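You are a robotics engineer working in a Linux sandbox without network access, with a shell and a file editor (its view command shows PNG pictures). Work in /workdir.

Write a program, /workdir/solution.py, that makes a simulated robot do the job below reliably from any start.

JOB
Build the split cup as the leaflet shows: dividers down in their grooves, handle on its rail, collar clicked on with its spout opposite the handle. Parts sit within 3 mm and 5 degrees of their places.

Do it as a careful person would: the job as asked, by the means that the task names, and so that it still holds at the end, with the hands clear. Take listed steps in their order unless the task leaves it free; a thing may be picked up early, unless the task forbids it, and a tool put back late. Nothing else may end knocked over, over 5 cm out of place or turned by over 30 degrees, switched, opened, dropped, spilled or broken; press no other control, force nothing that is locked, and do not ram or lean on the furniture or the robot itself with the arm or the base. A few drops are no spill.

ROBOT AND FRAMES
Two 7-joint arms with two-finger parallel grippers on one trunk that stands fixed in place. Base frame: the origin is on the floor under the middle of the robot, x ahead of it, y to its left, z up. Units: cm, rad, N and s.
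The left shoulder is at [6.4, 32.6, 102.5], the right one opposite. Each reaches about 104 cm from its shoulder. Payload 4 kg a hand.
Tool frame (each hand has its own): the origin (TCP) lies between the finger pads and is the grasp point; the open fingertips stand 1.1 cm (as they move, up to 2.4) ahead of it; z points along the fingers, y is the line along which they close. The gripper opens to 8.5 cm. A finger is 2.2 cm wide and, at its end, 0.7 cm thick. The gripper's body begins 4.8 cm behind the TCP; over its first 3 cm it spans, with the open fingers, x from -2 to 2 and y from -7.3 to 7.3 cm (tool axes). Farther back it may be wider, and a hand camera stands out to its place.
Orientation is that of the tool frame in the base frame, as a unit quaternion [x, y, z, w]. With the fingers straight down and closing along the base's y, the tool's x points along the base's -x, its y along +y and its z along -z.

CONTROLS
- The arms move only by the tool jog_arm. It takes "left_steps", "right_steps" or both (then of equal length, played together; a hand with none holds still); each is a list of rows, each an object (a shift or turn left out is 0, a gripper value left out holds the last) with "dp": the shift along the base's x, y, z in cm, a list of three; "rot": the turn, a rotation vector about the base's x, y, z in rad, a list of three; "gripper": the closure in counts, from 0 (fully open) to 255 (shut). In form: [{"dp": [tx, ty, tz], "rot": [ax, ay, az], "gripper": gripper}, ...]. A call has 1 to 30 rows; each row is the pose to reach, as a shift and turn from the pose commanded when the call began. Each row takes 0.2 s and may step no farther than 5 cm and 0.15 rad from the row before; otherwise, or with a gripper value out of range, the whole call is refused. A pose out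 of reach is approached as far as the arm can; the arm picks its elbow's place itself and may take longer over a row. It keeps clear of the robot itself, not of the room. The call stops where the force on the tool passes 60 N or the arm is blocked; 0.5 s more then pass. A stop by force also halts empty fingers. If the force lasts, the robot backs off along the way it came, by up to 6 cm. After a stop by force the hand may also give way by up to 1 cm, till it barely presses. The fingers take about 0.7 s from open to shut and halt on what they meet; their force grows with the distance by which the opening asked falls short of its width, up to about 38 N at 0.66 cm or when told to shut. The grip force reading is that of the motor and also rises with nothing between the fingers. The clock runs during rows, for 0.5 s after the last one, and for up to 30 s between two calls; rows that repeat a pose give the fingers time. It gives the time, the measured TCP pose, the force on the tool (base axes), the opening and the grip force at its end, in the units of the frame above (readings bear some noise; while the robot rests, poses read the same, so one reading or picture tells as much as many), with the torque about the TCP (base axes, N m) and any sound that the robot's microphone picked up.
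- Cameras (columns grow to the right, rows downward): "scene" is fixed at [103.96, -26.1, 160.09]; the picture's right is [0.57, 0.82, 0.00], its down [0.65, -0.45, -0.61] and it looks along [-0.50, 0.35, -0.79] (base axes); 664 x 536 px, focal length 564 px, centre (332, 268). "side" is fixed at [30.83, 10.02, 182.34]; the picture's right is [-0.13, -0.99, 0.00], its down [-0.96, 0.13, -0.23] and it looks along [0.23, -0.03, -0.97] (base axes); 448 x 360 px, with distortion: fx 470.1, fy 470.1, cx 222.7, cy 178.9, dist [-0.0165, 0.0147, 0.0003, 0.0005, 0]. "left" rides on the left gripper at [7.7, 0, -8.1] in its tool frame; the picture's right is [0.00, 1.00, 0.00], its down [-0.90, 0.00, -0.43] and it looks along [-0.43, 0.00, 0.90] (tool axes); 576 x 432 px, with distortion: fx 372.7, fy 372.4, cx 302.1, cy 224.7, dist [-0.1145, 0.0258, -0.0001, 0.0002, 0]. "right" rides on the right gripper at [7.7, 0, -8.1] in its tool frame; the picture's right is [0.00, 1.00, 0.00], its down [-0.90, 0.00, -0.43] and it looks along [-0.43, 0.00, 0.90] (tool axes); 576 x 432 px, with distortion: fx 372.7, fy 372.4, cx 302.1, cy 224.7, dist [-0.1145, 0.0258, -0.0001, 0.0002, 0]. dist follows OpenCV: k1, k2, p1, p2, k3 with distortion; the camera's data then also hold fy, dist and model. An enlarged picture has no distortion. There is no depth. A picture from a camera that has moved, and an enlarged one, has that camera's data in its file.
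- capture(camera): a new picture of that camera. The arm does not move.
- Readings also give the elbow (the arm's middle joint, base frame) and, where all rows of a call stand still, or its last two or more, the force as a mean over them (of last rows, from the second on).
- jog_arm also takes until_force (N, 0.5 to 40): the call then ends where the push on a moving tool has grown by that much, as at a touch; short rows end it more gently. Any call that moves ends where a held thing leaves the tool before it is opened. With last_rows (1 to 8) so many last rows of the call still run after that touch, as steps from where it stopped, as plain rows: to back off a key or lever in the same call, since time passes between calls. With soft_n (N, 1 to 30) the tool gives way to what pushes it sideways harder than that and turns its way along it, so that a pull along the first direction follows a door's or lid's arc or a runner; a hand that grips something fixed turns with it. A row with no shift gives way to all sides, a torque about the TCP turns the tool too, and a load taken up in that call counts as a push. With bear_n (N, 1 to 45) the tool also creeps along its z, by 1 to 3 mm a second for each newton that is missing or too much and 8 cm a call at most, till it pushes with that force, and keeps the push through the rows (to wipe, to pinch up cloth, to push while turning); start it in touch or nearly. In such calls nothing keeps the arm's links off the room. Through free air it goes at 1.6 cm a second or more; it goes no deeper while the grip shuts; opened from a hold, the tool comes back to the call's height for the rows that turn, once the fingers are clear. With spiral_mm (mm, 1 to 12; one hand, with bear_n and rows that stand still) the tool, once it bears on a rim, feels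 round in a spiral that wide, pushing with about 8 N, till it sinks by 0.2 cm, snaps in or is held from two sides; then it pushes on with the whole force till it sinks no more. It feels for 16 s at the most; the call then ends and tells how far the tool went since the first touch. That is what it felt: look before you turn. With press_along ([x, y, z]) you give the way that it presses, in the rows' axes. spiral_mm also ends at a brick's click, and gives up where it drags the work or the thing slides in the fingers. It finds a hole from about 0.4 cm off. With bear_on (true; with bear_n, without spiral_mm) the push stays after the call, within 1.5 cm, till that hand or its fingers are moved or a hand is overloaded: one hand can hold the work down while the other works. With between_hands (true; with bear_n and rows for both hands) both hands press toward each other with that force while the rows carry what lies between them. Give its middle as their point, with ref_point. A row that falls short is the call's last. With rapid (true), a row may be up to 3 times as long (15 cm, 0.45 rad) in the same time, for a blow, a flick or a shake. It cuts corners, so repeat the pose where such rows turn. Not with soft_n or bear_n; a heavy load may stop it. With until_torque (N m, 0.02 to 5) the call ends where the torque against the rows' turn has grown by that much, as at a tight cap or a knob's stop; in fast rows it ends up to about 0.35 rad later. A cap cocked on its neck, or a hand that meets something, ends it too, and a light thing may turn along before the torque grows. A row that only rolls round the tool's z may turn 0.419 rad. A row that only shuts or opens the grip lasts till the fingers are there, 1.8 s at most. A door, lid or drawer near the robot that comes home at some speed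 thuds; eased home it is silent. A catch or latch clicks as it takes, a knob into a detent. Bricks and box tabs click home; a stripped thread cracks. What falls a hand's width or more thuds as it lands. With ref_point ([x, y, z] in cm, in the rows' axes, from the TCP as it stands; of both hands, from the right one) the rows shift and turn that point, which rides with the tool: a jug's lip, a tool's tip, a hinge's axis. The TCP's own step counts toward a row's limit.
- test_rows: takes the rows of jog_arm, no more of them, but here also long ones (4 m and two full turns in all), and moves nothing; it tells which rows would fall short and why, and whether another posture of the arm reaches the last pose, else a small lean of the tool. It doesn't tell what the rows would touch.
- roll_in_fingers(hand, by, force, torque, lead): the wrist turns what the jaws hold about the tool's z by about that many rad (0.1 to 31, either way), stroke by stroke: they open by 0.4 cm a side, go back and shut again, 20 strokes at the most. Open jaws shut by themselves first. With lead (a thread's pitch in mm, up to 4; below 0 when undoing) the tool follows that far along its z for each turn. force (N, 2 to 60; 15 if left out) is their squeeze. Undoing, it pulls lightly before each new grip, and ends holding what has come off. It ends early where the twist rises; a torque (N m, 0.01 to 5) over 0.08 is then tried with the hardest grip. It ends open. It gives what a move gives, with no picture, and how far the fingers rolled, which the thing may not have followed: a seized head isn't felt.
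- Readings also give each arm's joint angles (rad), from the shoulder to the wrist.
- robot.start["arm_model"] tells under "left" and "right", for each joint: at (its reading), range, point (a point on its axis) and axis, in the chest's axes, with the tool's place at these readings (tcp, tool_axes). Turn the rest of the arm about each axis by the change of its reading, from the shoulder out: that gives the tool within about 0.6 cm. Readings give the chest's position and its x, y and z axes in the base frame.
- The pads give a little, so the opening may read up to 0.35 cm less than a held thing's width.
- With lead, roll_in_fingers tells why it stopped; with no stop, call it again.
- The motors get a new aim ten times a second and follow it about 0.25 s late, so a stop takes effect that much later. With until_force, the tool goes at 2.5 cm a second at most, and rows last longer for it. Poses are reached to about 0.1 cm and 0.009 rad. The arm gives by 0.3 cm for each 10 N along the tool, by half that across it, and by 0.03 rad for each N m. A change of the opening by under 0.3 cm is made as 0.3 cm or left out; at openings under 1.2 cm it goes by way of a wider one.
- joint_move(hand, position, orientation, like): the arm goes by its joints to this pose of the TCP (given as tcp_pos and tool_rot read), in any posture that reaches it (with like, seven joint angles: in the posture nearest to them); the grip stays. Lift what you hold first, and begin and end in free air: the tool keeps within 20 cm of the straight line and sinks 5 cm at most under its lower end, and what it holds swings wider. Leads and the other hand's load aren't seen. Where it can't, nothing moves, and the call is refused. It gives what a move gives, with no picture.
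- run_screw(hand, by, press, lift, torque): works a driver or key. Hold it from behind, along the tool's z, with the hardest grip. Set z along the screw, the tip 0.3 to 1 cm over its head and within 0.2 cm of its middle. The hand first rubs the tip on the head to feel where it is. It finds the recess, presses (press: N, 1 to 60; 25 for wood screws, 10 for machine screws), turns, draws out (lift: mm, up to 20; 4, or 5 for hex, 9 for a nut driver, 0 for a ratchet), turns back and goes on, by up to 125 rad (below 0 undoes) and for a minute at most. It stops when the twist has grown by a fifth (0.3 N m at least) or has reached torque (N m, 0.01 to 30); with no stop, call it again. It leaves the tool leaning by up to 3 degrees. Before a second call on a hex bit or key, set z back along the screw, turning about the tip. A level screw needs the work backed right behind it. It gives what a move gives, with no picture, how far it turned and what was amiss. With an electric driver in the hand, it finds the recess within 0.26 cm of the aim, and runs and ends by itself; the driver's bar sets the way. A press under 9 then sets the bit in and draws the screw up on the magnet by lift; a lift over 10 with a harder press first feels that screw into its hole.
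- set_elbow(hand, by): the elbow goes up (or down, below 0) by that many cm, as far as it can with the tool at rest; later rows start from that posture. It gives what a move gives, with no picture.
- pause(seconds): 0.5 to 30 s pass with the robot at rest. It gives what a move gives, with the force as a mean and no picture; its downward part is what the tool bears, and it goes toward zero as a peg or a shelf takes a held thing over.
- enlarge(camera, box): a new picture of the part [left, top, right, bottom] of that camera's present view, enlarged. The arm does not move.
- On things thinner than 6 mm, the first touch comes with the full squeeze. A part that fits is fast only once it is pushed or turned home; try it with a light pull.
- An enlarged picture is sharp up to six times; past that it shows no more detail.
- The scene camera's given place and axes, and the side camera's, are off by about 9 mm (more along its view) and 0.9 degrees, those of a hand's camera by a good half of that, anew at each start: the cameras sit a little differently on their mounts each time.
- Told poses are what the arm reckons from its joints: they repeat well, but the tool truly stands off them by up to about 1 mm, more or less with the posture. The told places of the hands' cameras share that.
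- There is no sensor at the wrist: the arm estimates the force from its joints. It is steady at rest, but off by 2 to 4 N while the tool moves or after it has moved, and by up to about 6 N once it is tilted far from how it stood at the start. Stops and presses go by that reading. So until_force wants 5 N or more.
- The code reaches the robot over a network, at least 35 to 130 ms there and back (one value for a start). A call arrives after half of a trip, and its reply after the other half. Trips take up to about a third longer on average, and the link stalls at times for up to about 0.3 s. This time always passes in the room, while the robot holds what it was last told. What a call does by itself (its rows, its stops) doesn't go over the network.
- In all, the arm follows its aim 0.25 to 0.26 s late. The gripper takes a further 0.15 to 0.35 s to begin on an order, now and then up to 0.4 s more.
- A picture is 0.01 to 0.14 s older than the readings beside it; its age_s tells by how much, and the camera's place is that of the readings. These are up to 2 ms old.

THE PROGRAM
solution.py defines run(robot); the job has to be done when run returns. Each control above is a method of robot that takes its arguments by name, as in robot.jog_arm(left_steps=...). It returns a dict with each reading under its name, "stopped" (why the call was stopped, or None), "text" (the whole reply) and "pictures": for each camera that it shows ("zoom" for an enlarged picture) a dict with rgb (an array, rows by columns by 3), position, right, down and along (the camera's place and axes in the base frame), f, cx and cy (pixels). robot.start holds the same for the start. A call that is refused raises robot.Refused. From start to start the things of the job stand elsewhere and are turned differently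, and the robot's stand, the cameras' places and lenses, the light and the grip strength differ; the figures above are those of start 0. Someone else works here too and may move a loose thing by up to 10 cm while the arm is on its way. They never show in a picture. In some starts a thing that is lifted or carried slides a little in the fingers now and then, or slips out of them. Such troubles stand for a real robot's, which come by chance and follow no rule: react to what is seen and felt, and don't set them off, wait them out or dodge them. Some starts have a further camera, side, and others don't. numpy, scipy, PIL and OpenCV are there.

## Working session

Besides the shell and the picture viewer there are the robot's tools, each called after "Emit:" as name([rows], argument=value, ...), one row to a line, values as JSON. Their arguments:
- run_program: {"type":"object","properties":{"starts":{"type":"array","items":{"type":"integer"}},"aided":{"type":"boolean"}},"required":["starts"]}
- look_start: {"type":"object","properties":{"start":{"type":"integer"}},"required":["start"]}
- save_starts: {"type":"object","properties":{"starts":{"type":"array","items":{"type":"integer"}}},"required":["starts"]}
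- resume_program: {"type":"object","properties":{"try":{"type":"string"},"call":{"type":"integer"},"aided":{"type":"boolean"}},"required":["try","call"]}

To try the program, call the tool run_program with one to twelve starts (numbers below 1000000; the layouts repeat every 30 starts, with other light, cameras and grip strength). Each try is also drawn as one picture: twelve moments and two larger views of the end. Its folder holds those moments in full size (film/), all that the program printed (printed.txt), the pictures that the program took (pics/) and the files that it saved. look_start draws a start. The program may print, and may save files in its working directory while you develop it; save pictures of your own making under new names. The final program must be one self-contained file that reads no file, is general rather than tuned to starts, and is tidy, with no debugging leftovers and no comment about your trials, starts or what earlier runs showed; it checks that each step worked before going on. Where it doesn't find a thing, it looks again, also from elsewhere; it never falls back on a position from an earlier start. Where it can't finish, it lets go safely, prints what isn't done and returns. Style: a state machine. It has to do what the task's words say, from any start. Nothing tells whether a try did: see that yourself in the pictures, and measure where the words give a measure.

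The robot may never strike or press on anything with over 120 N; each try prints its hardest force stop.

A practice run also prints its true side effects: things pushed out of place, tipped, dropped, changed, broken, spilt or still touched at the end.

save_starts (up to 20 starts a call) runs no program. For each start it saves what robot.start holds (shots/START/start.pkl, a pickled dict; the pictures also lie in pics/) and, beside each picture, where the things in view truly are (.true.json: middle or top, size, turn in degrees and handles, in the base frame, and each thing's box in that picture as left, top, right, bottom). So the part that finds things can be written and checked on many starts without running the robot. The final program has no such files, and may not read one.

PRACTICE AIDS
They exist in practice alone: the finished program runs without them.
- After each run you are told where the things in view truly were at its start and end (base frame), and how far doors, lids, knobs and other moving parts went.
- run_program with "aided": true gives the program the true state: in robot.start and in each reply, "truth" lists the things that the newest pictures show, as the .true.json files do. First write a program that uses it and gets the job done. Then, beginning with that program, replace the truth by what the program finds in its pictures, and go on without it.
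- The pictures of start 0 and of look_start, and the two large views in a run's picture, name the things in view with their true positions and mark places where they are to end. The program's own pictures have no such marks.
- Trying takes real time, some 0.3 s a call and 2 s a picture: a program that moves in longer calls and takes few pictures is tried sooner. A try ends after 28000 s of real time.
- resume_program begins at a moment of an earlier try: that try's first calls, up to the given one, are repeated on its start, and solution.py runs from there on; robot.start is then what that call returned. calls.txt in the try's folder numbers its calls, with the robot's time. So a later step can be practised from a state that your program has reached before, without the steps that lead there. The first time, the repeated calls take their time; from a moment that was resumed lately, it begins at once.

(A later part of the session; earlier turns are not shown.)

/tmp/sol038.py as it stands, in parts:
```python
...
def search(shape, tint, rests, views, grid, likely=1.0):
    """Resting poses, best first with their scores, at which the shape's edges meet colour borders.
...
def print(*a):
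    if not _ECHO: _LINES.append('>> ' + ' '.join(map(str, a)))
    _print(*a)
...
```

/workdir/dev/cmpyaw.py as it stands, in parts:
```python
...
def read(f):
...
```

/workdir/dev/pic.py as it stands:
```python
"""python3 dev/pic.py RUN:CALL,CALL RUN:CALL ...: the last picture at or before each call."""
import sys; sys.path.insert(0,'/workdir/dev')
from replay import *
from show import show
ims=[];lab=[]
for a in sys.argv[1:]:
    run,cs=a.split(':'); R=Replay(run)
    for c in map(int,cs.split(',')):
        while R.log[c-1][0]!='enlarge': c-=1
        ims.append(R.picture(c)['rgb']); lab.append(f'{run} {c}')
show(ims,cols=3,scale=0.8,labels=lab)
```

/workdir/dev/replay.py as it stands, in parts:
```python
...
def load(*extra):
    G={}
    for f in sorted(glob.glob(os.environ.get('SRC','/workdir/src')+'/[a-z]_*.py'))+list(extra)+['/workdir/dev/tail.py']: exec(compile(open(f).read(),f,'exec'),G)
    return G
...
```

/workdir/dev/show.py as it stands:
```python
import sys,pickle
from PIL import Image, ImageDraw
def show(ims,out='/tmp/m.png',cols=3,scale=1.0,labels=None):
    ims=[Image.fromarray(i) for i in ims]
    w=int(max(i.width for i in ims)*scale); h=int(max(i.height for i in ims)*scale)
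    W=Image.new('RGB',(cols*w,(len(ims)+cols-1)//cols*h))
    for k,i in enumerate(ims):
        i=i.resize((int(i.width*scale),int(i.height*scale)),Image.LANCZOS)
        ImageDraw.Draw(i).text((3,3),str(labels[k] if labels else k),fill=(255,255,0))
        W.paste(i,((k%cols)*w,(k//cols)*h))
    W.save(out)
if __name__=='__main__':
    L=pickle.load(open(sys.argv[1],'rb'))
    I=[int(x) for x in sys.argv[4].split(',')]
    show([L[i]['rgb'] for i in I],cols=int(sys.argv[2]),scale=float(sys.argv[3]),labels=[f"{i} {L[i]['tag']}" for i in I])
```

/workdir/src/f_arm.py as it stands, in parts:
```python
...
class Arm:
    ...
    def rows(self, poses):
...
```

View /tmp/m.png

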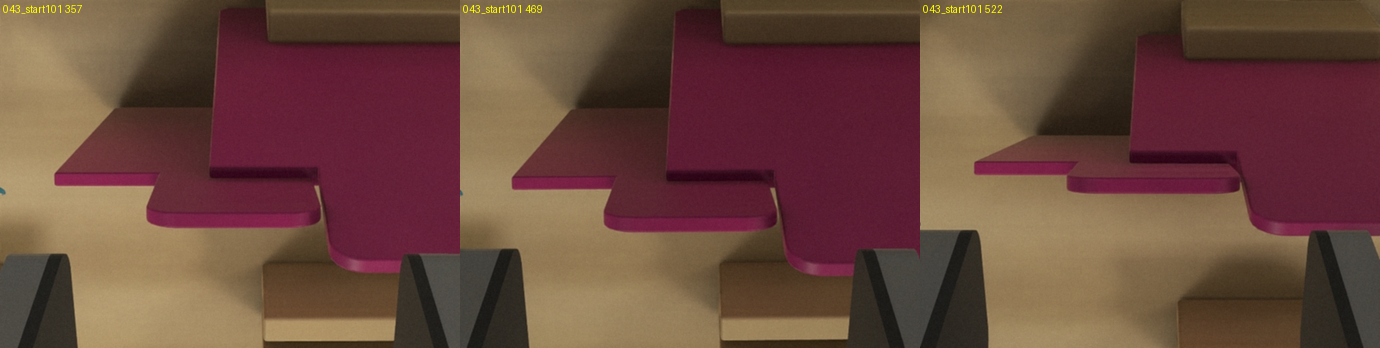

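```bash
cd /workdir && cat dev/mkresume.py; head -c 1500 dev/resume.py; echo; cat src/c_parts.py | sed -n 1,138p | grep -n -A45 "def fingertip"; cat > /tmp/ps.py <<'E'
import glob,re
for f in sorted(glob.glob('/workdir/runs/0[34]*/notes.txt')):
    L=open(f).read().split('\n'); loose=plan=''
    for i,l in enumerate(L):
        if '] loose' in l: loose=l
        if '] plan' in l: plan=l
        if '] pinch' in l and 'gripped' in L[i+1] and 'divider' in loose:
            m=re.search(r'\[\s*([-\d.]+)\s+([-\d.]+)\s+([-\d.]+)\s*\] yaw (\S+) tilt (\S+)',loose)
            g=re.search(r'grasp t (\[.*?\]) r (\[.*?\]) (\S+)',plan)
            print(f.split('/')[3],'pink' if 'pink' in loose else 'teal','z',m[3],'tilt',m[5],g and re.sub(' +',' ',g[1]),g and g[3][:4],'|',re.sub(' +',' ',l),'|',re.sub(' +',' ',L[i+1].split('gripped')[1].split(' r ')[0]))
E
python3 /tmp/ps.py | cut -c1-230 | tail -70
```

```text
"""python3 dev/mkresume.py RUN[:CALL]...: writes dev/resume.py, a shim that goes on from the first drop of these tries."""
import sys,re,pickle
table={}
for a in sys.argv[1:]:
    run,_,call=a.partition(':')
    t=open(f'/workdir/runs/{run}/notes.txt').read()
    n=int(call or re.search(r'slipped out[^\n]*\n\[(\d+)\] STATE recover',t)[1])
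    seated=len([m for m in re.finditer(r'\[(\d+)\] check (?:teal|pink|handle)[a-z ]*([\d.]+)',t) if int(m[1])<=n and float(m[2])>0.5])
    s,log=pickle.load(open(f'/workdir/runs/{run}/rec.pkl','rb'))
    r=next(r for _,_,r in log[:n][::-1] if isinstance(r,dict) and 't' in r)
    slots=[([float(x) for x in m[1].split()],float(m[2])) for m in re.finditer(r'coarse \w+ divider \S+ \[(.*?)\] yaw (\S+)',t[:t.index('STATE locate')])][-4:]
    table[tuple(list(r['left_tcp_pos'])+list(r['right_tcp_pos']))]=(seated,slots,{m[1]:([float(x) for x in m[2].split()],[float(x) for x in m[3].split()]) for m in re.finditer(r'mount (\w+) t \[(.*?)\] r \[(.*?)\]',t)},[([float(x) for x in m[2].split()],float(m[3])) for m in re.finditer(r'\[(\d+)\] mount .*?r \[.*?\] \S+ \[(.*?)\] yaw (\S+)',t) if int(m[1])<=n][-1])
    print(run,'call',n,'seated',seated, [l[:90] for l in open(f'/workdir/runs/{run}/calls.txt') if re.match(rf'\s*{n}\b',l)])
open('/workdir/dev/resume.py','w').write(f'''

# dev only: begin from a resumed try, and stop when the part in work is seated
_TABLE = {table!r}
_job_init, _choose = Job.__init__, Job.choose
def _init(self, robot):
    here = list(robot.start['left_tcp_pos']) + list(robot.start['right_tcp_pos'])
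    n, slots, mounts, cup = _TABLE[min(_TABLE, key=lambda k: math.dist(k, here))]; self._n = n
    pics = {{h: robot.capture(camera=h)['pictures'][h] for h in ('left', 'right')}}
    robot.start = {{**robot.start, 'pictures': pics,
                   'arm_model': {{h: {{'point': [None, [5.6, 33.36 * k, 0.0]]}} for h, k in (('left', 1), ('right', -1))}}}}
    _job_init(self, robot)
    for d in self.bench.parts[:n]: d.seated = True
    for arm in self.bench.arms:
        arm.mount.error = pose(mounts[arm.name][0], np.radians(mounts[arm.name][1])); self.calibrated.append(arm)
    self.bench.set_cup(pose(cup[0], UP * rad(cup[1]))); self.cup.seat = self.cup.frame; self.bench.table = cup[0][2]
    self.bench.grid = Grid((45, -60), (80, 60), 0.5)
    self.thing = self.bench.parts[n]
    self.patience = 5
    self.bench.slots = [pose(p, UP * rad(y)) for p, y in slots]
    for arm in self.bench.arms:
        if arm.aim[2, 3] < 104: arm.follow(straight(arm.aim, arm.within_reach(shift(z=104 - arm.aim[2, 3]) @ arm.aim), 2))
def choose(self):
    b = self.bench
    return self.finish if b.parts[self._n].seated and self._n < 5 else _choose(self)
Job.__init__, Job.choose = _init, choose
''')


# dev only: begin from a resumed try, and stop when the part in work is seated
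_TABLE = {(53.9, 14.52, 98.73, 61.69, 5.94, 90.74): (0, [([70.78, 37.5, 76.6], 90.0), ([61.78, 26.0, 76.6], 90.0), ([61.78, 37.5, 76.6], -90.0), ([70.28, 26.0, 76.6], 90.0)], {'left': ([0.16, 0.38, -0.62], [-0.24, -0.13, -0.38]), 'right': ([-0.43, 0.17, 1.95], [0.75, 0.16, -0.3])}, ([61.36, 7.91, 76.03], -113.7))}
_job_init, _choose = Job.__init__, Job.choose
def _init(self, robot):
    here = list(robot.start['left_tcp_pos']) + list(robot.start['right_tcp_pos'])
    n, slots, mounts, cup = _TABLE[min(_TABLE, key=lambda k: math.dist(k, here))]; self._n = n
    pics = {h: robot.capture(camera=h)['pictures'][h] for h in ('left', 'right')}
    robot.start = {**robot.start, 'pictures': pics,
                   'arm_model': {h: {'point': [None, [5.6, 33.36 * k, 0.0]]} for h, k in (('left', 1), ('right', -1))}}
    _job_init(self, robot)
    for d in self.bench.parts[:n]: d.seated = True
    for arm in self.bench.arms:
        arm.mount.error = pose(mounts[arm.name][0], np.radians(mounts[arm.name][1])); self.calibrated.append(arm)
    self.bench.set_cup(pose(cup[0], UP * rad(cup[1]))); self.cup.seat = self.cup.frame; self.bench.table = cup[0][2]
    self.bench.grid = Grid((45, -60), (80, 60), 0.5)
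    self.thing = self.bench.parts[n]
    self.patience = 5
    self.bench.slots = [pose(p, UP * rad(y)) for p, y in slots]
    for arm in self.bench.arms:
        if arm.aim[2, 3] < 104: arm.follow(straight(a
107:def fingertip(gap):
108-    """How far the fingertips stand ahead of the TCP at this opening."""
109-    return 2.4 - 1.3 * (gap / 8.52) ** 2
110-
111-
112-def hand_shape(gap):
113-    """The hand in its tool frame, a little oversize, as it hides things from a camera."""
114-    shape, tip, half = Shape(), fingertip(gap), gap / 2
115-    for k in (1, -1):
116-        shape.box((-1.25, 1.25), (k * max(half - 0.08, 0), k * (half + 1.4)), (tip - 4, tip + 0.15))
117-        shape.solid([(x, k * y, z) for x in (-1.9, 1.9) for y, z in (
118-            (half + 0.3, tip - 1.7), (half + 1.8, tip - 1.7), (half + 0.3, -7), (7.5, -5))])
119-    shape.box((-4.0, 4.0), (-4.5, 4.5), (-30, -7))
120-    return shape
121-
122-
123-def hand_spheres(gap):
124-    """The hand, its camera and the wrist as rows of x, y, z and radius in the tool frame."""
125-    tip, half = fingertip(gap), gap / 2
126-    spheres = [(x, k * (half + 0.37), tip - back, 0.42) for k in (1, -1)
127-               for x in (-0.75, 0, 0.75) for back in (0.4, 1.1, 1.8, 2.5)]
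128-    for k in (1, -1):
129-        spheres += [(x, k * (half + 0.95), tip - back, 0.35)
130-                    for x in (-0.4, 0.4) for back in (0.65, 1.3, 2.0, 2.7)]
131-        spheres += [(0, k * (half + 1.2), tip - 4.2, 1.3), (0, k * (half + 2.2), tip - 5.2, 1.5),
132-                    (0, k * (half / 2 + 3.2), -4.5, 1.8)]
133-    spheres += [(0, y, -6.8, 2.0) for y in (-5.3, -2.6, 0, 2.6, 5.3)]
134-    spheres += [(0, 0, z, 4.7) for z in (-12, -17, -22, -27, -31)]
135-    spheres += [(*HAND_CAMERA, 3.1), (5.5, 0, -12, 2.0), (6, 0, -18, 4.5)]
136-    return np.array(spheres)
137-
138-
031_start28 pink z 78.17 tilt 90.0 [-0.25 0.8 3.5 ] goal | [99] pinch True t [-0.07 -0.05 0.27] r [ 0.32 -0.17 0.12] 6.73 [-1.2 -1.7 1.6] |  5.93 33.7 [-2.2 1. 3.6] t [ 0.05 -0.12 0.02]
031_start28 pink z 76.92 tilt 90.0 [0. 1.82 3.5 ] goal | [156] pinch True t [ 0.06 -0.06 0.33] r [ 0.41 -0.19 -0.01] 7.12 [-1.3 -1.9 1.5] |  6.33 32.6 [-1.8 0. 4.7] t [ 0.1 -0.12 0.01]
031_start28 pink z 76.86 tilt 93.5 [-2.65 1.39 3.95] goal | [214] pinch True t [0.06 0.05 0.59] r [-0.59 -0.17 0.08] 8.51 [-0.3 0.7 1.8] |  7.92 33.9 [-1.2 -1. 3.9] t [0.2 0.13 0.31]
031_start28 pink z 76.95 tilt 90.0 [-0. 1.82 5.2 ] goal | [301] pinch True t [-0.01 0.15 0.04] r [-0.26 -0. 0.38] 6.19 [-0.1 1.1 3. ] |  6.19 29.3 [-0.2 1.9 6. ] t [-0.02 0.17 0.01]
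032_start32 teal z 76.06 tilt 90.2 [-2.43 1.56 3.95] goal | [99] pinch True t [0.01 0.02 0.35] r [ 0.1 -0.03 -0.04] 8.52 [-1. 1.1 2.8] |  7.88 32.9 [-0.2 2.6 4.3] t [ 0.06 -0.05 0.09]
032_start32 teal z 76.87 tilt 90.0 [0. 1.36 1.8 ] goal | [128] pinch True t [-0.08 0.02 0.35] r [ 0.03 0.15 -0.13] 8.52 [ 0.3 -1. 4.5] |  8.0 31.4 [ 1.3 -0.3 5.8] t [-0.01 -0.01 0.07]
035_start28 pink z 78.18 tilt 90.0 [-0.25 0.8 3.5 ] goal | [56] pinch True t [-0.03 -0. 0.26] r [0.29 0.04 0.12] 6.73 [-0.8 -1.7 0.9] |  3.91 29.1 [-5. -2.3 21. ] t [ 0.38 0.27 -1.2 ]
035_start28 pink z 76.91 tilt 89.9 [0. 1.82 5.2 ] goal | [171] pinch True t [-0.06 -0.11 0.26] r [0.32 0.1 0.03] 7.12 [-0.8 -2.2 1.8] |  6.19 33.6 [-1.5 -0.6 5.3] t [ 0.03 -0.13 -0.04]
035_start28 pink z 76.98 tilt 75.8 [0. 1.99 5.5 ] goal | [232] pinch False t [0.03 0.09 1.33] r [ 0.02 -0.01 0.23] 7.12 [-0.9 -0.9 -0.7] |  6.19 33.6 [-2.7 0. 3.2] t [0.03 0.05 1.22]
035_start28 pink z 76.99 tilt 75.9 [-0. 1.99 5.5 ] goal | [302] pinch False t [ 0.01 -0.03 1.26] r [-0.07 -0.22 0.09] 7.12 [-0.8 -1.2 -0.2] |  6.19 33.5 [-1.4 -0.8 2.1] t [-0. -0.02 1.23]
038_start34 teal z 76.01 tilt 90.0 [-2.65 1.39 3.95] goal | [173] pinch True t [0.07 0.03 0.32] r [-0.21 0.33 -0.21] 8.52 [-0.8 1.8 0.2] |  7.92 37.5 [-0.3 2.6 3.8] t [0.14 0.02 0.01]
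038_start34 teal z 76.03 tilt 90.2 [0. 1.54 1.58] goal | [198] pinch True t [ 0.01 -0. 0.31] r [ 0.34 -0.01 -0.06] 8.52 [-0.3 1.2 -0.2] |  8.0 36.5 [-2.6 2.3 5.6] t [-0.03 -0.07 0.05]
038_start38 teal z 76.43 tilt 87.5 [-2.87 1.56 3.95] goal | [166] pinch True t [-0.04 -0. 0.49] r [-0.39 0.21 0.38] 8.52 [ 1.1 0.9 -1.3] |  7.87 36.2 [0.8 0.3 3. ] t [-0. -0.01 0.22]
038_start38 teal z 76.04 tilt 89.6 [0. 1.36 1.8 ] goal | [244] pinch True t [-0.02 -0.07 0.28] r [ 0.24 0.19 -0.14] 8.52 [ 2. 1.7 -3.4] |  7.99 36.6 [ 1.2 1.4 -1. ] t [ 0.04 -0.04 0. ]
038_start40 teal z 76.79 tilt 93.1 [-0. 1.36 5.2 ] goal | [165] pinch True t [0.1 0.07 0.26] r [-0.23 -0.32 -0.11] 8.51 [-0.5 -2.3 1.7] |  7.99 39.7 [-0.7 0.6 4.5] t [ 0.17 0.16 -0. ]
038_start40 teal z 76.04 tilt 90.0 [0. 1.36 3.5 ] goal | [274] pinch True t [ 0.12 -0.01 0.31] r [-0.04 -0.32 0.01] 8.51 [-1.7 -0.6 2.9] |  7.99 39.6 [-0.9 -0.5 6.4] t [ 0.06 -0.17 0.07]
038_start43 teal z 76.89 tilt 47.0 [-0.01 0.13 5.2 ] goal | [210] pinch False t [-0.05 -0.07 1.25] r [ 0.24 0.07 -0.05] 8.52 [ 1.7 1.5 -0.5] |  7.15 27.3 [2. 0. 2.2] t [-0.15 -0.01 1.24]
038_start43 teal z 76.89 tilt 52.2 [-0. 1.66 5.63] goal | [277] pinch False t [-0.01 0.1 1.12] r [-0.06 0.06 0.21] 8.47 [-0.3 -1.3 0.4] |  8.04 39.5 [-0.2 -1.3 1.1] t [0. 0.1 1.07]
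038_start43 pink z 76.85 tilt 25.8 [0.24 1.06 5.39] goal | [397] pinch False t [ 0.08 -0.02 1.23] r [ 0.08 0.23 -0.31] 6.72 [ 1.3 -0.1 2.2] |  5.88 39.7 [1.2 0.1 2.9] t [ 0.07 -0.05 1.2 ]
038_start46 pink z 75.89 tilt 89.8 [2.65 1.39 3.95] goal | [260] pinch True t [-0.04 0.04 0.37] r [-0.05 -0.35 0.16] 8.51 [-0.8 0.3 3. ] |  7.88 40.8 [-0.9 1.5 2.7] t [-0. 0.06 0.07]
038_start46 pink z 76.02 tilt 90.0 [-0. 1.82 5.2 ] goal | [390] pinch True t [-0.02 0.08 0.16] r [-0.26 -0.07 -0.03] 7.12 [-1. 1.8 2.9] |  6.19 41.1 [-1.1 1.6 3.7] t [-0.1 -0.05 -0.14]
038_start46 pink z 75.99 tilt 83.5 [-0. 1.82 5.2 ] goal | [512] pinch False t [0.04 0.18 0.71] r [-0.48 0.16 0.2 ] 7.2 [-0.5 1.9 6.9] |  6.19 41.0 [1.3 2.5 7.5] t [0.02 0.49 0.4 ]
040_start53 pink z 77.18 tilt 71.6 [-0. 2.09 5.79] goal | [252] pinch False t [-0.02 0.04 1.2 ] r [0.02 0. 0.03] 7.1 [-0.8 0.4 -0.6] |  6.19 35.6 [-0.6 0.5 0. ] t [-0.02 0.03 1.17]
040_start55 teal z 78.39 tilt 90.0 [2.65 1.39 3.95] goal | [210] pinch False t [0.1 0. 1.16] r [-0.07 0.16 0.03] 8.52 [ 0.2 -1.1 1.3] |  7.88 33.2 [ 0.3 -1.4 2.2] t [0.11 0. 1.12]
040_start55 teal z 76. tilt 89.6 [2.43 1.56 3.95] goal | [235] pinch True t [-0.03 0.01 0.33] r [0.19 0.03 0.07] 8.52 [ 0.7 -1.1 0.3] |  7.88 33.0 [1. 0.4 3.4] t [ 0.02 -0.29 0.04]
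040_start55 teal z 76.05 tilt 90.0 [0. 1.36 3.5 ] goal | [607] pinch True t [ 0. -0.01 0.31] r [ 0.09 -0.15 -0.11] 8.52 [ 0.1 -0.2 1.4] |  8.0 32.6 [-0.5 -0.9 3.5] t [-0.03 0.01 0.07]
040_start57 teal z 76.02 tilt 90.2 [-0. 1.36 5.2 ] goal | [213] pinch True t [ 0. -0.02 0.3 ] r [-0.15 0.1 -0.12] 8.51 [-0.7 0.8 -0.4] |  7.99 43.7 [-0.7 0.6 5.5] t [-0.05 0.07 0.02]
040_start57 teal z 76.95 tilt 94.8 [-2.65 1.39 3.95] goal | [270] pinch True t [ 0.05 -0.08 0.52] r [ 0.52 0.11 -0.11] 8.51 [-1. -0.2 2.2] |  7.96 43.8 [0. 1.7 5.8] t [ 0.18 -0.11 0.2 ]
040_start57 teal z 76.99 tilt 95.0 [-0. 1.36 5.2 ] goal | [326] pinch True t [-0.06 0.09 0.69] r [-0.23 -0.14 0.1 ] 8.55 [-0.2 0.6 1.9] |  7.99 43.9 [ 1.4 -0.3 4.3] t [-0.06 0.17 0.42]
040_start57 pink z 77. tilt 90.2 [2.65 1.39 3.95] goal | [449] pinch True t [ 0.03 -0.02 0.42] r [-0.2 0.06 0.01] 8.51 [0.1 0.9 0.9] |  6.03 4.7 [4.9 1.8 9.7] t [ 0.02 -0.43 -0.53]
040_start57 pink z 76.98 tilt 90.2 [-2.65 1.39 3.95] goal | [506] pinch True t [-0.04 -0.02 0.43] r [-0.34 -0.1 -0.1 ] 8.51 [-1.3 0.5 1.2] |  7.92 43.5 [1.6 1.2 6.4] t [-0. 0.22 0.14]
040_start57 pink z 76.08 tilt 90.2 [-2.65 1.39 3.95] goal | [538] pinch True t [-0.07 0.01 0.39] r [0.06 0.05 0.29] 8.51 [ 0.8 -0.3 1.2] |  7.88 44.1 [1.1 0.3 5.8] t [-0.07 0.1 0.06]
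040_start57 pink z 76.07 tilt 90.1 [2.43 1.56 3.95] goal | [566] pinch True t [ 0.08 -0.01 0.33] r [ 0.13 -0.21 0.01] 8.51 [0. 1. 0.8] |  7.88 44.2 [-1.7 1.2 5.9] t [ 0.07 -0.02 0.05]
040_start57 pink z 76.08 tilt 90.1 [-2.43 1.56 3.95] goal | [594] pinch True t [-0.05 -0.02 0.31] r [ 0.36 -0.18 -0.15] 8.51 [0.1 1.3 0.8] |  7.88 43.6 [-1.1 0.1 5.4] t [-0.03 0. 0.02]
040_start57 pink z 76.09 tilt 90.2 [-2.65 1.39 3.95] goal | [744] pinch True t [0.03 0.07 0.36] r [ 0.19 0.07 -0.16] 8.51 [-0.7 0.7 1.2] |  7.92 43.2 [0.5 0.1 5.3] t [0.05 0.16 0.09]
040_start57 pink z 76.06 tilt 90.2 [-2.43 1.56 3.95] goal | [809] pinch True t [-0.01 0.01 0.32] r [ 0.15 -0.09 -0.1 ] 8.51 [0.1 1.2 1.1] |  7.88 43.7 [-1. 0.2 5.1] t [-0.05 0.02 0.05]
040_start57 pink z 76.06 tilt 90.2 [-0. 2.09 5.79] goal | [873] pinch True t [ 0.11 -0.05 0.33] r [ 0.77 -0.07 0.08] 7.1 [-0.4 -1.4 0.2] |  6.22 43.8 [ 0.8 -1.7 3.2] t [ 0.21 -0.07 0.06]
040_start64 teal z 76.47 tilt 90.2 [0. 1.36 3.5 ] goal | [163] pinch True t [0.03 0.16 0.17] r [-0.67 0.18 0.03] 8.52 [1.3 0.9 4.3] |  7.99 42.8 [1.5 0.1 3.7] t [-0.03 0.26 -0.07]
040_start64 teal z 76.04 tilt 90.4 [0. 1.36 1.8 ] goal | [221] pinch True t [-0.03 -0.01 0.24] r [-0.12 -0.28 0.02] 8.52 [1.3 0.9 1. ] |  7.99 42.6 [0.2 0.2 5.4] t [-0. 0.03 0.01]
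040_start64 teal z 75.99 tilt 90.3 [0. 1.36 3.5 ] goal | [283] pinch True t [0.08 0.04 0.22] r [-0.14 -0.3 -0.27] 8.52 [0.2 1.4 2.2] |  7.99 42.9 [-0.3 2.2 7.1] t [ 0.04 0.1 -0.04]
043_start101 teal z 76.23 tilt 84.6 [-0. 1.54 3.72] 8.0 | [234] pinch t [-0.02 -0.17 0.82] r [ 0.67 -0.24 0.18] 8.56 [-0.3 -0.3 3.5] |  8.0 35.6 [ 0.2 -0.3 5. ] t [ 0. -0.28 0.54]
043_start12 pink z 79.83 tilt 89.8 [-4.4 0. 3.5] 0.22 | [237] pinch t [ 0. -0. 1.17] r [-0.53 -0.32 -0.05] 1.97 [-1.4 -0.2 -0.6] |  0.24 25.1 [-0.1 0.4 -1.2] t [-0.02 -0.02 1.16]
043_start14 pink z 76.79 tilt 20.0 [-0. 1.99 5.5 ] 6.2 | [304] pinch t [-0.04 0.01 1.28] r [ 0.14 0.54 -0.17] 7.1 [ 1.9 -3.2 2.1] |  6.14 38.8 [ 1.7 -2.5 3. ] t [-0.05 0.02 1.25]
043_start14 pink z 76.82 tilt 76.0 [0. 1.82 1.8 ] 6.2 | [407] pinch t [0.08 0.11 0.48] r [-0.14 0.53 0.06] 7.1 [-1.1 0.7 2.9] |  6.25 38.4 [-0.4 -0.7 5.4] t [0.08 0.2 0.25]
043_start14 pink z 76.82 tilt 89.8 [-0. 1.82 1.8 ] 6.2 | [482] pinch t [-0.03 -0.06 0.21] r [-0.02 -0.01 -0.19] 7.1 [-0.7 -1.1 1. ] |  4.62 3.5 [-1.1 -1.6 13.7] t [-0.01 -0.22 -0.51]
043_start14 pink z 76.87 tilt 90.2 [-0. 1.99 1.5 ] 6.2 | [544] pinch t [ 0.11 -0.01 0.26] r [0.26 0.13 0.02] 7.1 [-0.1 -2.1 1. ] |  6.22 38.7 [-1.7 0.4 5.3] t [ 0.04 -0.09 -0.05]
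043_start14 pink z 79.27 tilt 108.6 [0. 1.82 3.5 ] 6.2 | [606] pinch t [-0.02 -0.04 1.22] r [ 0.28 0.05 -0.19] 7.1 [-0.6 -0.7 1.1] |  6.14 38.9 [1.8 0. 3.3] t [-0.02 -0.12 1.07]
043_start2 pink z 78.08 tilt 90.1 [-2.21 1.69 3.95] 7.9 | [246] pinch t [-0.01 0.06 0.79] r [0.04 0.01 0.08] 8.53 [-0.3 -0.6 2.6] |  7.88 32.9 [-0.5 -2.4 4.6] t [0.08 0.13 0.49]
043_start2 pink z 78.14 tilt 90.2 [0.25 0.8 3.5 ] 5.82 | [270] pinch t [-0.02 0.01 0.2 ] r [ 0.11 -0.15 0.15] 6.71 [-0.2 -1. 1.8] |  4.16 21.3 [-3.8 1.8 16.1] t [ 0.21 -0.17 -1.04]
043_start2 pink z 76.84 tilt 90.0 [0. 1.82 3.5 ] 6.2 | [348] pinch t [0.03 0. 0.25] r [ 0.42 0. -0. ] 7.12 [-0.5 -1.1 1.6] |  4.91 3.0 [-2.3 -1.5 10.1] t [ 0.22 0.02 -0.46]
043_start2 pink z 76.9 tilt 90.1 [-0. 1.82 3.5 ] 6.2 | [470] pinch t [-0.02 0.12 0.2 ] r [0.19 0. 0.19] 7.15 [ 0. -0.1 1.5] |  4.89 1.8 [0. 1.3 6.9] t [-0.08 0.3 -0.47]
043_start2 pink z 76.9 tilt 90.2 [0. 1.82 3.5 ] 6.2 | [528] pinch t [0.12 0.08 0.24] r [ 0.16 0.21 -0.08] 7.12 [ 0.4 -1.3 1.3] |  4.91 2.5 [0. 1.2 9.3] t [ 0.22 -0.17 -0.46]
043_start2 pink z 76.88 tilt 90.1 [-0. 1.82 1.8 ] 6.2 | [590] pinch t [-0.05 0.22 0.02] r [-0.5 -0.14 0.06] 6.24 [ 0. -0.2 4.5] |  4.52 2.9 [-1.1 0.9 11.7] t [-0.12 0.22 -0.51]
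043_start2 pink z 76.89 tilt 90.2 [0. 1.99 2.1 ] 6.2 | [651] pinch t [ 0.09 -0.07 0.23] r [ 0.33 -0.06 0.03] 7.12 [1.8 0.5 1.3] |  6.19 32.7 [0. 1.8 3.4] t [ 0.03 -0.15 -0.03]
043_start3 teal z 76.83 tilt 43.8 [-0. 1.36 1.8 ] 8.0 | [250] pinch t [-0.05 0.04 1.14] r [ 0.16 -0.08 0.33] 8.53 [-0.8 0.3 3.7] |  7.99 43.9 [-0.7 1.2 5.3] t [-0.18 0.12 1.03]
043_start4 teal z 76.05 tilt 90.2 [0. 1.66 1.37] 8.0 | [209] pinch t [ 0.05 -0.03 0.37] r [-0.05 -0.06 0.01] 8.52 [ 0.7 -0.7 -0.8] |  8.0 42.5 [0. 0. 2.3] t [ 0.02 -0.08 0.1 ]
043_start7 teal z 76.51 tilt 85.9 [0. 1.54 4.98] 8.0 | [192] pinch t [ 0.16 -0.05 0.64] r [-0.04 -0.29 0.06] 8.52 [-0.9 -1.9 1.8] |  8.0 30.4 [-0.8 -0.8 3.3] t [ 0.24 -0.1 0.43]
043_start7 teal z 76.52 tilt 85.8 [0. 1.54 4.98] 8.0 | [261] pinch t [-0. -0.06 0.56] r [-0.34 -0.29 0.34] 8.52 [0.6 0.1 1.9] |  8.0 31.4 [-1.3 0. 4.3] t [ 0.11 -0.19 0.39]
043_start7 pink z 79.89 tilt 89.9 [-4.4 0. 3.5] 0.22 | [419] pinch t [-0.04 0.02 0.87] r [ 0.14 -0.21 0.25] 2.0 [-4.3 0.9 0. ] |  0.23 25.4 [-3.7 0.9 -0.1] t [-0.04 0.02 0.87]
043_start8 teal z 79.24 tilt 55.2 [-0.01 0.13 3.5 ] 7.51 | [222] pinch t [-0.05 0.06 1.23] r [0.03 0.08 0.18] 8.48 [-3.3 2. 2.6] |  7.13 26.2 [-3.6 3.1 5.4] t [-0.13 0.2 1.09]
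```

```bash
cd /workdir && cat > dev/rows.py <<'E'
import pickle,sys,numpy as np
np.set_printoptions(suppress=True,precision=3,linewidth=200)
s,log=pickle.load(open(f'/workdir/runs/{sys.argv[1]}/rec.pkl','rb'))
for i in range(int(sys.argv[2]),int(sys.argv[3])):
    n,kw,r=log[i-1]
    if n!='jog_arm': print(i,n); continue
    h='left' if 'left_steps' in kw else 'right'; rows=kw[h+'_steps']
    print(i,h,len(rows),*[np.array(v) for k,v in rows[-1].items()],{k:v for k,v in kw.items() if 'steps' not in k},r[h+'_tcp_pos'],'F',r[h+'_wrist_force'],'T',r[h+'_wrist_torque'],'gap',r[h+'_finger_gap'],r[h+'_gripper_force'],r['t'],[l[:120] for l in r['text'].split('\n') if not l.startswith(('left_','right_','chest','t:')) and 'joints allow' not in l])
E
python3 dev/rows.py 043_start2 346 352; python3 dev/rows.py 043_start2 405 415;  python3 dev/rows.py 043_start2 468 473; python3 dev/pic.py 043_start2:346,409,468,526,588,649
```

```text
346 left 1 [-0.032 -0.059  0.038] [ 0.002 -0.001  0.001] {} [69.44, 47.72, 82.73] F [1.0, -0.3, -0.8] T [-0.02, 0.08, -0.09] gap 7.12 0.0 544.9 []
347 left 9 [-0.009 -0.044 -4.   ] [-0.  0. -0.] {'until_force': 7.0} [69.43, 47.67, 78.69] F [1.5, -1.3, 0.3] T [0.11, 0.01, 0.3] gap 7.12 0.1 547.3 []
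348 left 9 [-0.003 -0.013 -1.2  ] [0. 0. 0.] {'until_force': 6.0} [69.44, 47.72, 78.45] F [-0.5, -1.1, 1.6] T [0.11, -0.18, 0.18] gap 7.12 0.2 549.0 ['stopped in row 6 (left hand): the force on the tool changed by as much as was asked; the commanded pose now lies on the ']
349 left 3 110 {} [69.62, 47.67, 79.16] F [-2.3, -1.5, 10.1] T [0.12, -0.18, -0.12] gap 4.91 3.0 550.6 []
350 left 3 43 {} [69.6, 47.67, 79.2] F [-0.4, -0.9, 0.3] T [0.25, -0.25, -0.2] gap 7.12 0.1 553.3 []
351 left 3 [0.002 0.016 4.   ] [-0.  0. -0.] {} [69.44, 47.63, 82.47] F [1.0, -0.5, -1.8] T [0.03, 0.17, -0.11] gap 7.12 0.1 554.5 []
405 left 3 43 {} [69.72, 45.84, 92.97] F [0.4, 0.3, 0.4] T [-0.16, 0.07, -0.05] gap 7.12 0.1 641.4 []
406 test_rows
407 left 16 [ -1.914   2.536 -10.197] [-0.042 -0.     2.049] {} [67.86, 48.38, 82.76] F [0.3, -1.4, -0.2] T [0.14, -0.09, 0.11] gap 7.12 0.1 645.4 []
408 enlarge
409 left 1 [-0.055 -0.031  0.024] [ 0.002 -0.001  0.001] {} [67.77, 48.37, 82.72] F [0.9, 0.0, -0.5] T [0.1, 0.08, 0.1] gap 7.12 0.1 646.3 []
410 left 9 [-0.01  -0.032 -4.   ] [-0.  0. -0.] {'until_force': 7.0} [67.76, 48.36, 78.73] F [0.4, -0.1, 2.4] T [0.03, -0.04, 0.13] gap 7.12 0.1 648.8 []
411 left 8 [-0.003 -0.01  -1.2  ] [-0.  0.  0.] {'until_force': 6.0} [67.86, 48.41, 78.65] F [-0.6, -0.7, 3.2] T [0.07, -0.08, -0.22] gap 6.24 3.0 650.8 ['stopped in row 7 (left hand): the force on the tool changed by as much as was asked; the commanded pose now lies on the ']
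412 left 3 110 {} [68.01, 48.56, 79.18] F [0.2, -0.4, 2.5] T [0.02, -0.01, 0.0] gap 4.84 0.0 652.1 ['stopped in row 1 (left hand): the held thing left the tool; the commanded pose is now the measured one']
413 left 3 43 {} [67.95, 48.53, 79.07] F [0.3, -2.2, 1.5] T [0.3, -0.06, 0.04] gap 7.12 0.0 653.7 []
414 left 3 [0.009 0.007 4.   ] [ 0. -0.  0.] {} [68.01, 48.47, 83.09] F [0.2, -1.5, 0.4] T [0.4, -0.03, -0.07] gap 7.12 0.0 654.9 []
468 left 1 [-0.007 -0.07  -0.024] [ 0.002 -0.001  0.001] {} [69.45, 47.36, 82.75] F [-0.2, 1.2, -0.6] T [-0.28, -0.04, 0.0] gap 7.12 0.1 736.6 []
469 left 8 [-0.021 -0.057 -4.   ] [-0. -0. -0.] {'until_force': 7.0} [69.37, 47.29, 78.65] F [0.1, -1.5, 0.5] T [0.35, 0.14, 0.15] gap 7.12 0.1 738.8 []
470 left 8 [-0.006 -0.017 -1.2  ] [-0. -0.  0.] {'until_force': 6.0} [69.41, 47.38, 78.48] F [0.0, -0.1, 1.5] T [0.17, -0.02, 0.1] gap 7.15 0.1 740.6 ['stopped in row 6 (left hand): the force on the tool changed by as much as was asked; the commanded pose now lies on the ']
471 left 3 110 {} [69.51, 47.55, 79.15] F [0.0, 1.3, 6.9] T [0.4, -0.15, -0.08] gap 4.89 1.8 742.5 []
472 left 3 43 {} [69.54, 47.55, 79.1] F [-0.1, 0.1, -0.1] T [0.03, -0.13, 0.06] gap 7.05 0.1 744.5 []
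```

View /tmp/m.png

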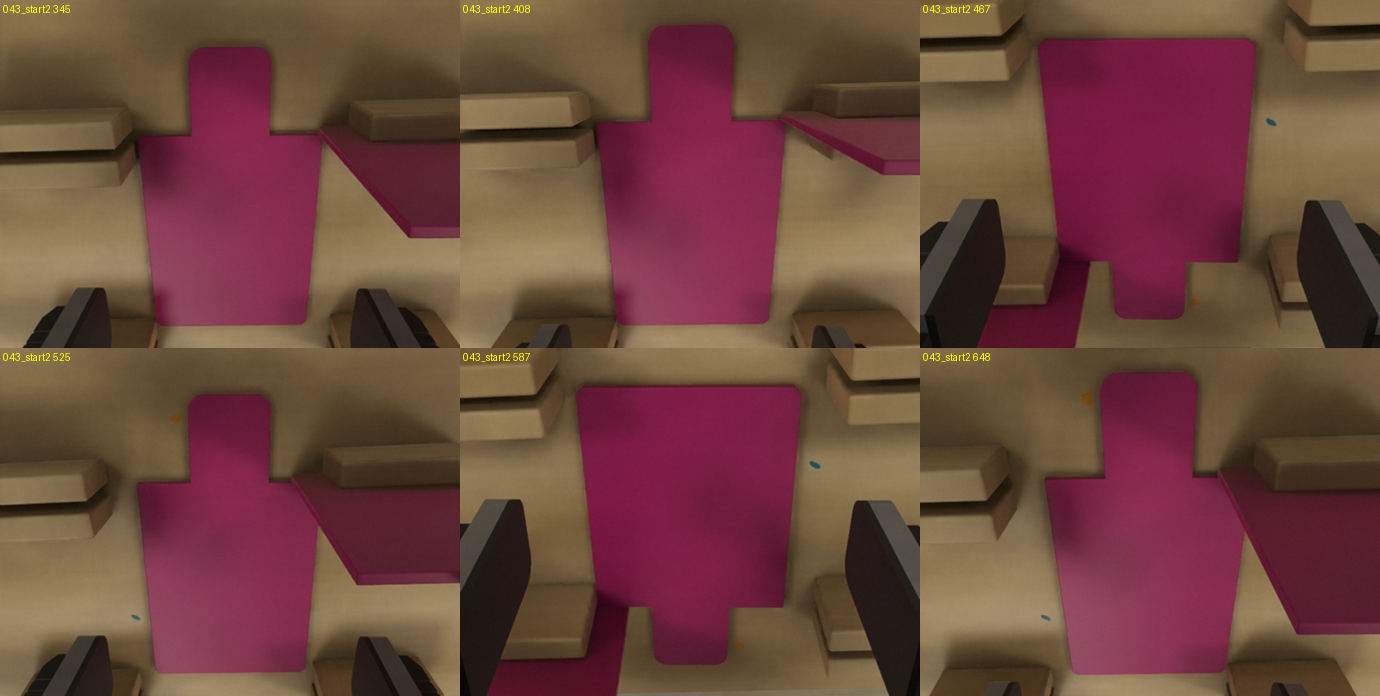

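```bash
cd /workdir && ls && wc -l src/*.py && ls bak | tail -20 && ls dev
```

```text
bak
dev
pics
runs
shots
solution.py
src
start0
   101 src/a_geom.py
    80 src/b_shape.py
   138 src/c_parts.py
   247 src/d_fit.py
   178 src/e_find.py
   217 src/f_arm.py
   179 src/g_things.py
   320 src/h_bench.py
   732 src/i_job.py
  2192 total
sol_024.py
sol_025.py
sol_026.py
src_a
src_b
src_c
src_d
src_e
src_f
src_g
src_h
src_i
src_j
src_k
src_l
tidy_k.py
ba.py
base.py
brief.sh
build.sh
calls.py
cmpyaw.py
coarse.py
collar_views.pkl
collaryaw.py
covdraw.py
cover.py
covstat.py
cuproute.py
cupx.py
cupyaw.py
dbg.py
drops.py
ed.py
fake.py
firstloose.py
forceslide.py
geo2.py
geo3.py
geo_cup.py
geo_parts.py
inhand.py
inject.py
joints.py
lay.py
lib.py
mkresume.py
mont.py
moved.py
moves.py
phstat.py
phys.py
pic.py
planall.py
reall.sh
relerr.py
replay.py
resume.py
resume15.py
rows.py
sb.py
show.py
surv.py
tail.py
tidy.py
world.py
x_geo.py
x_survey.py
```

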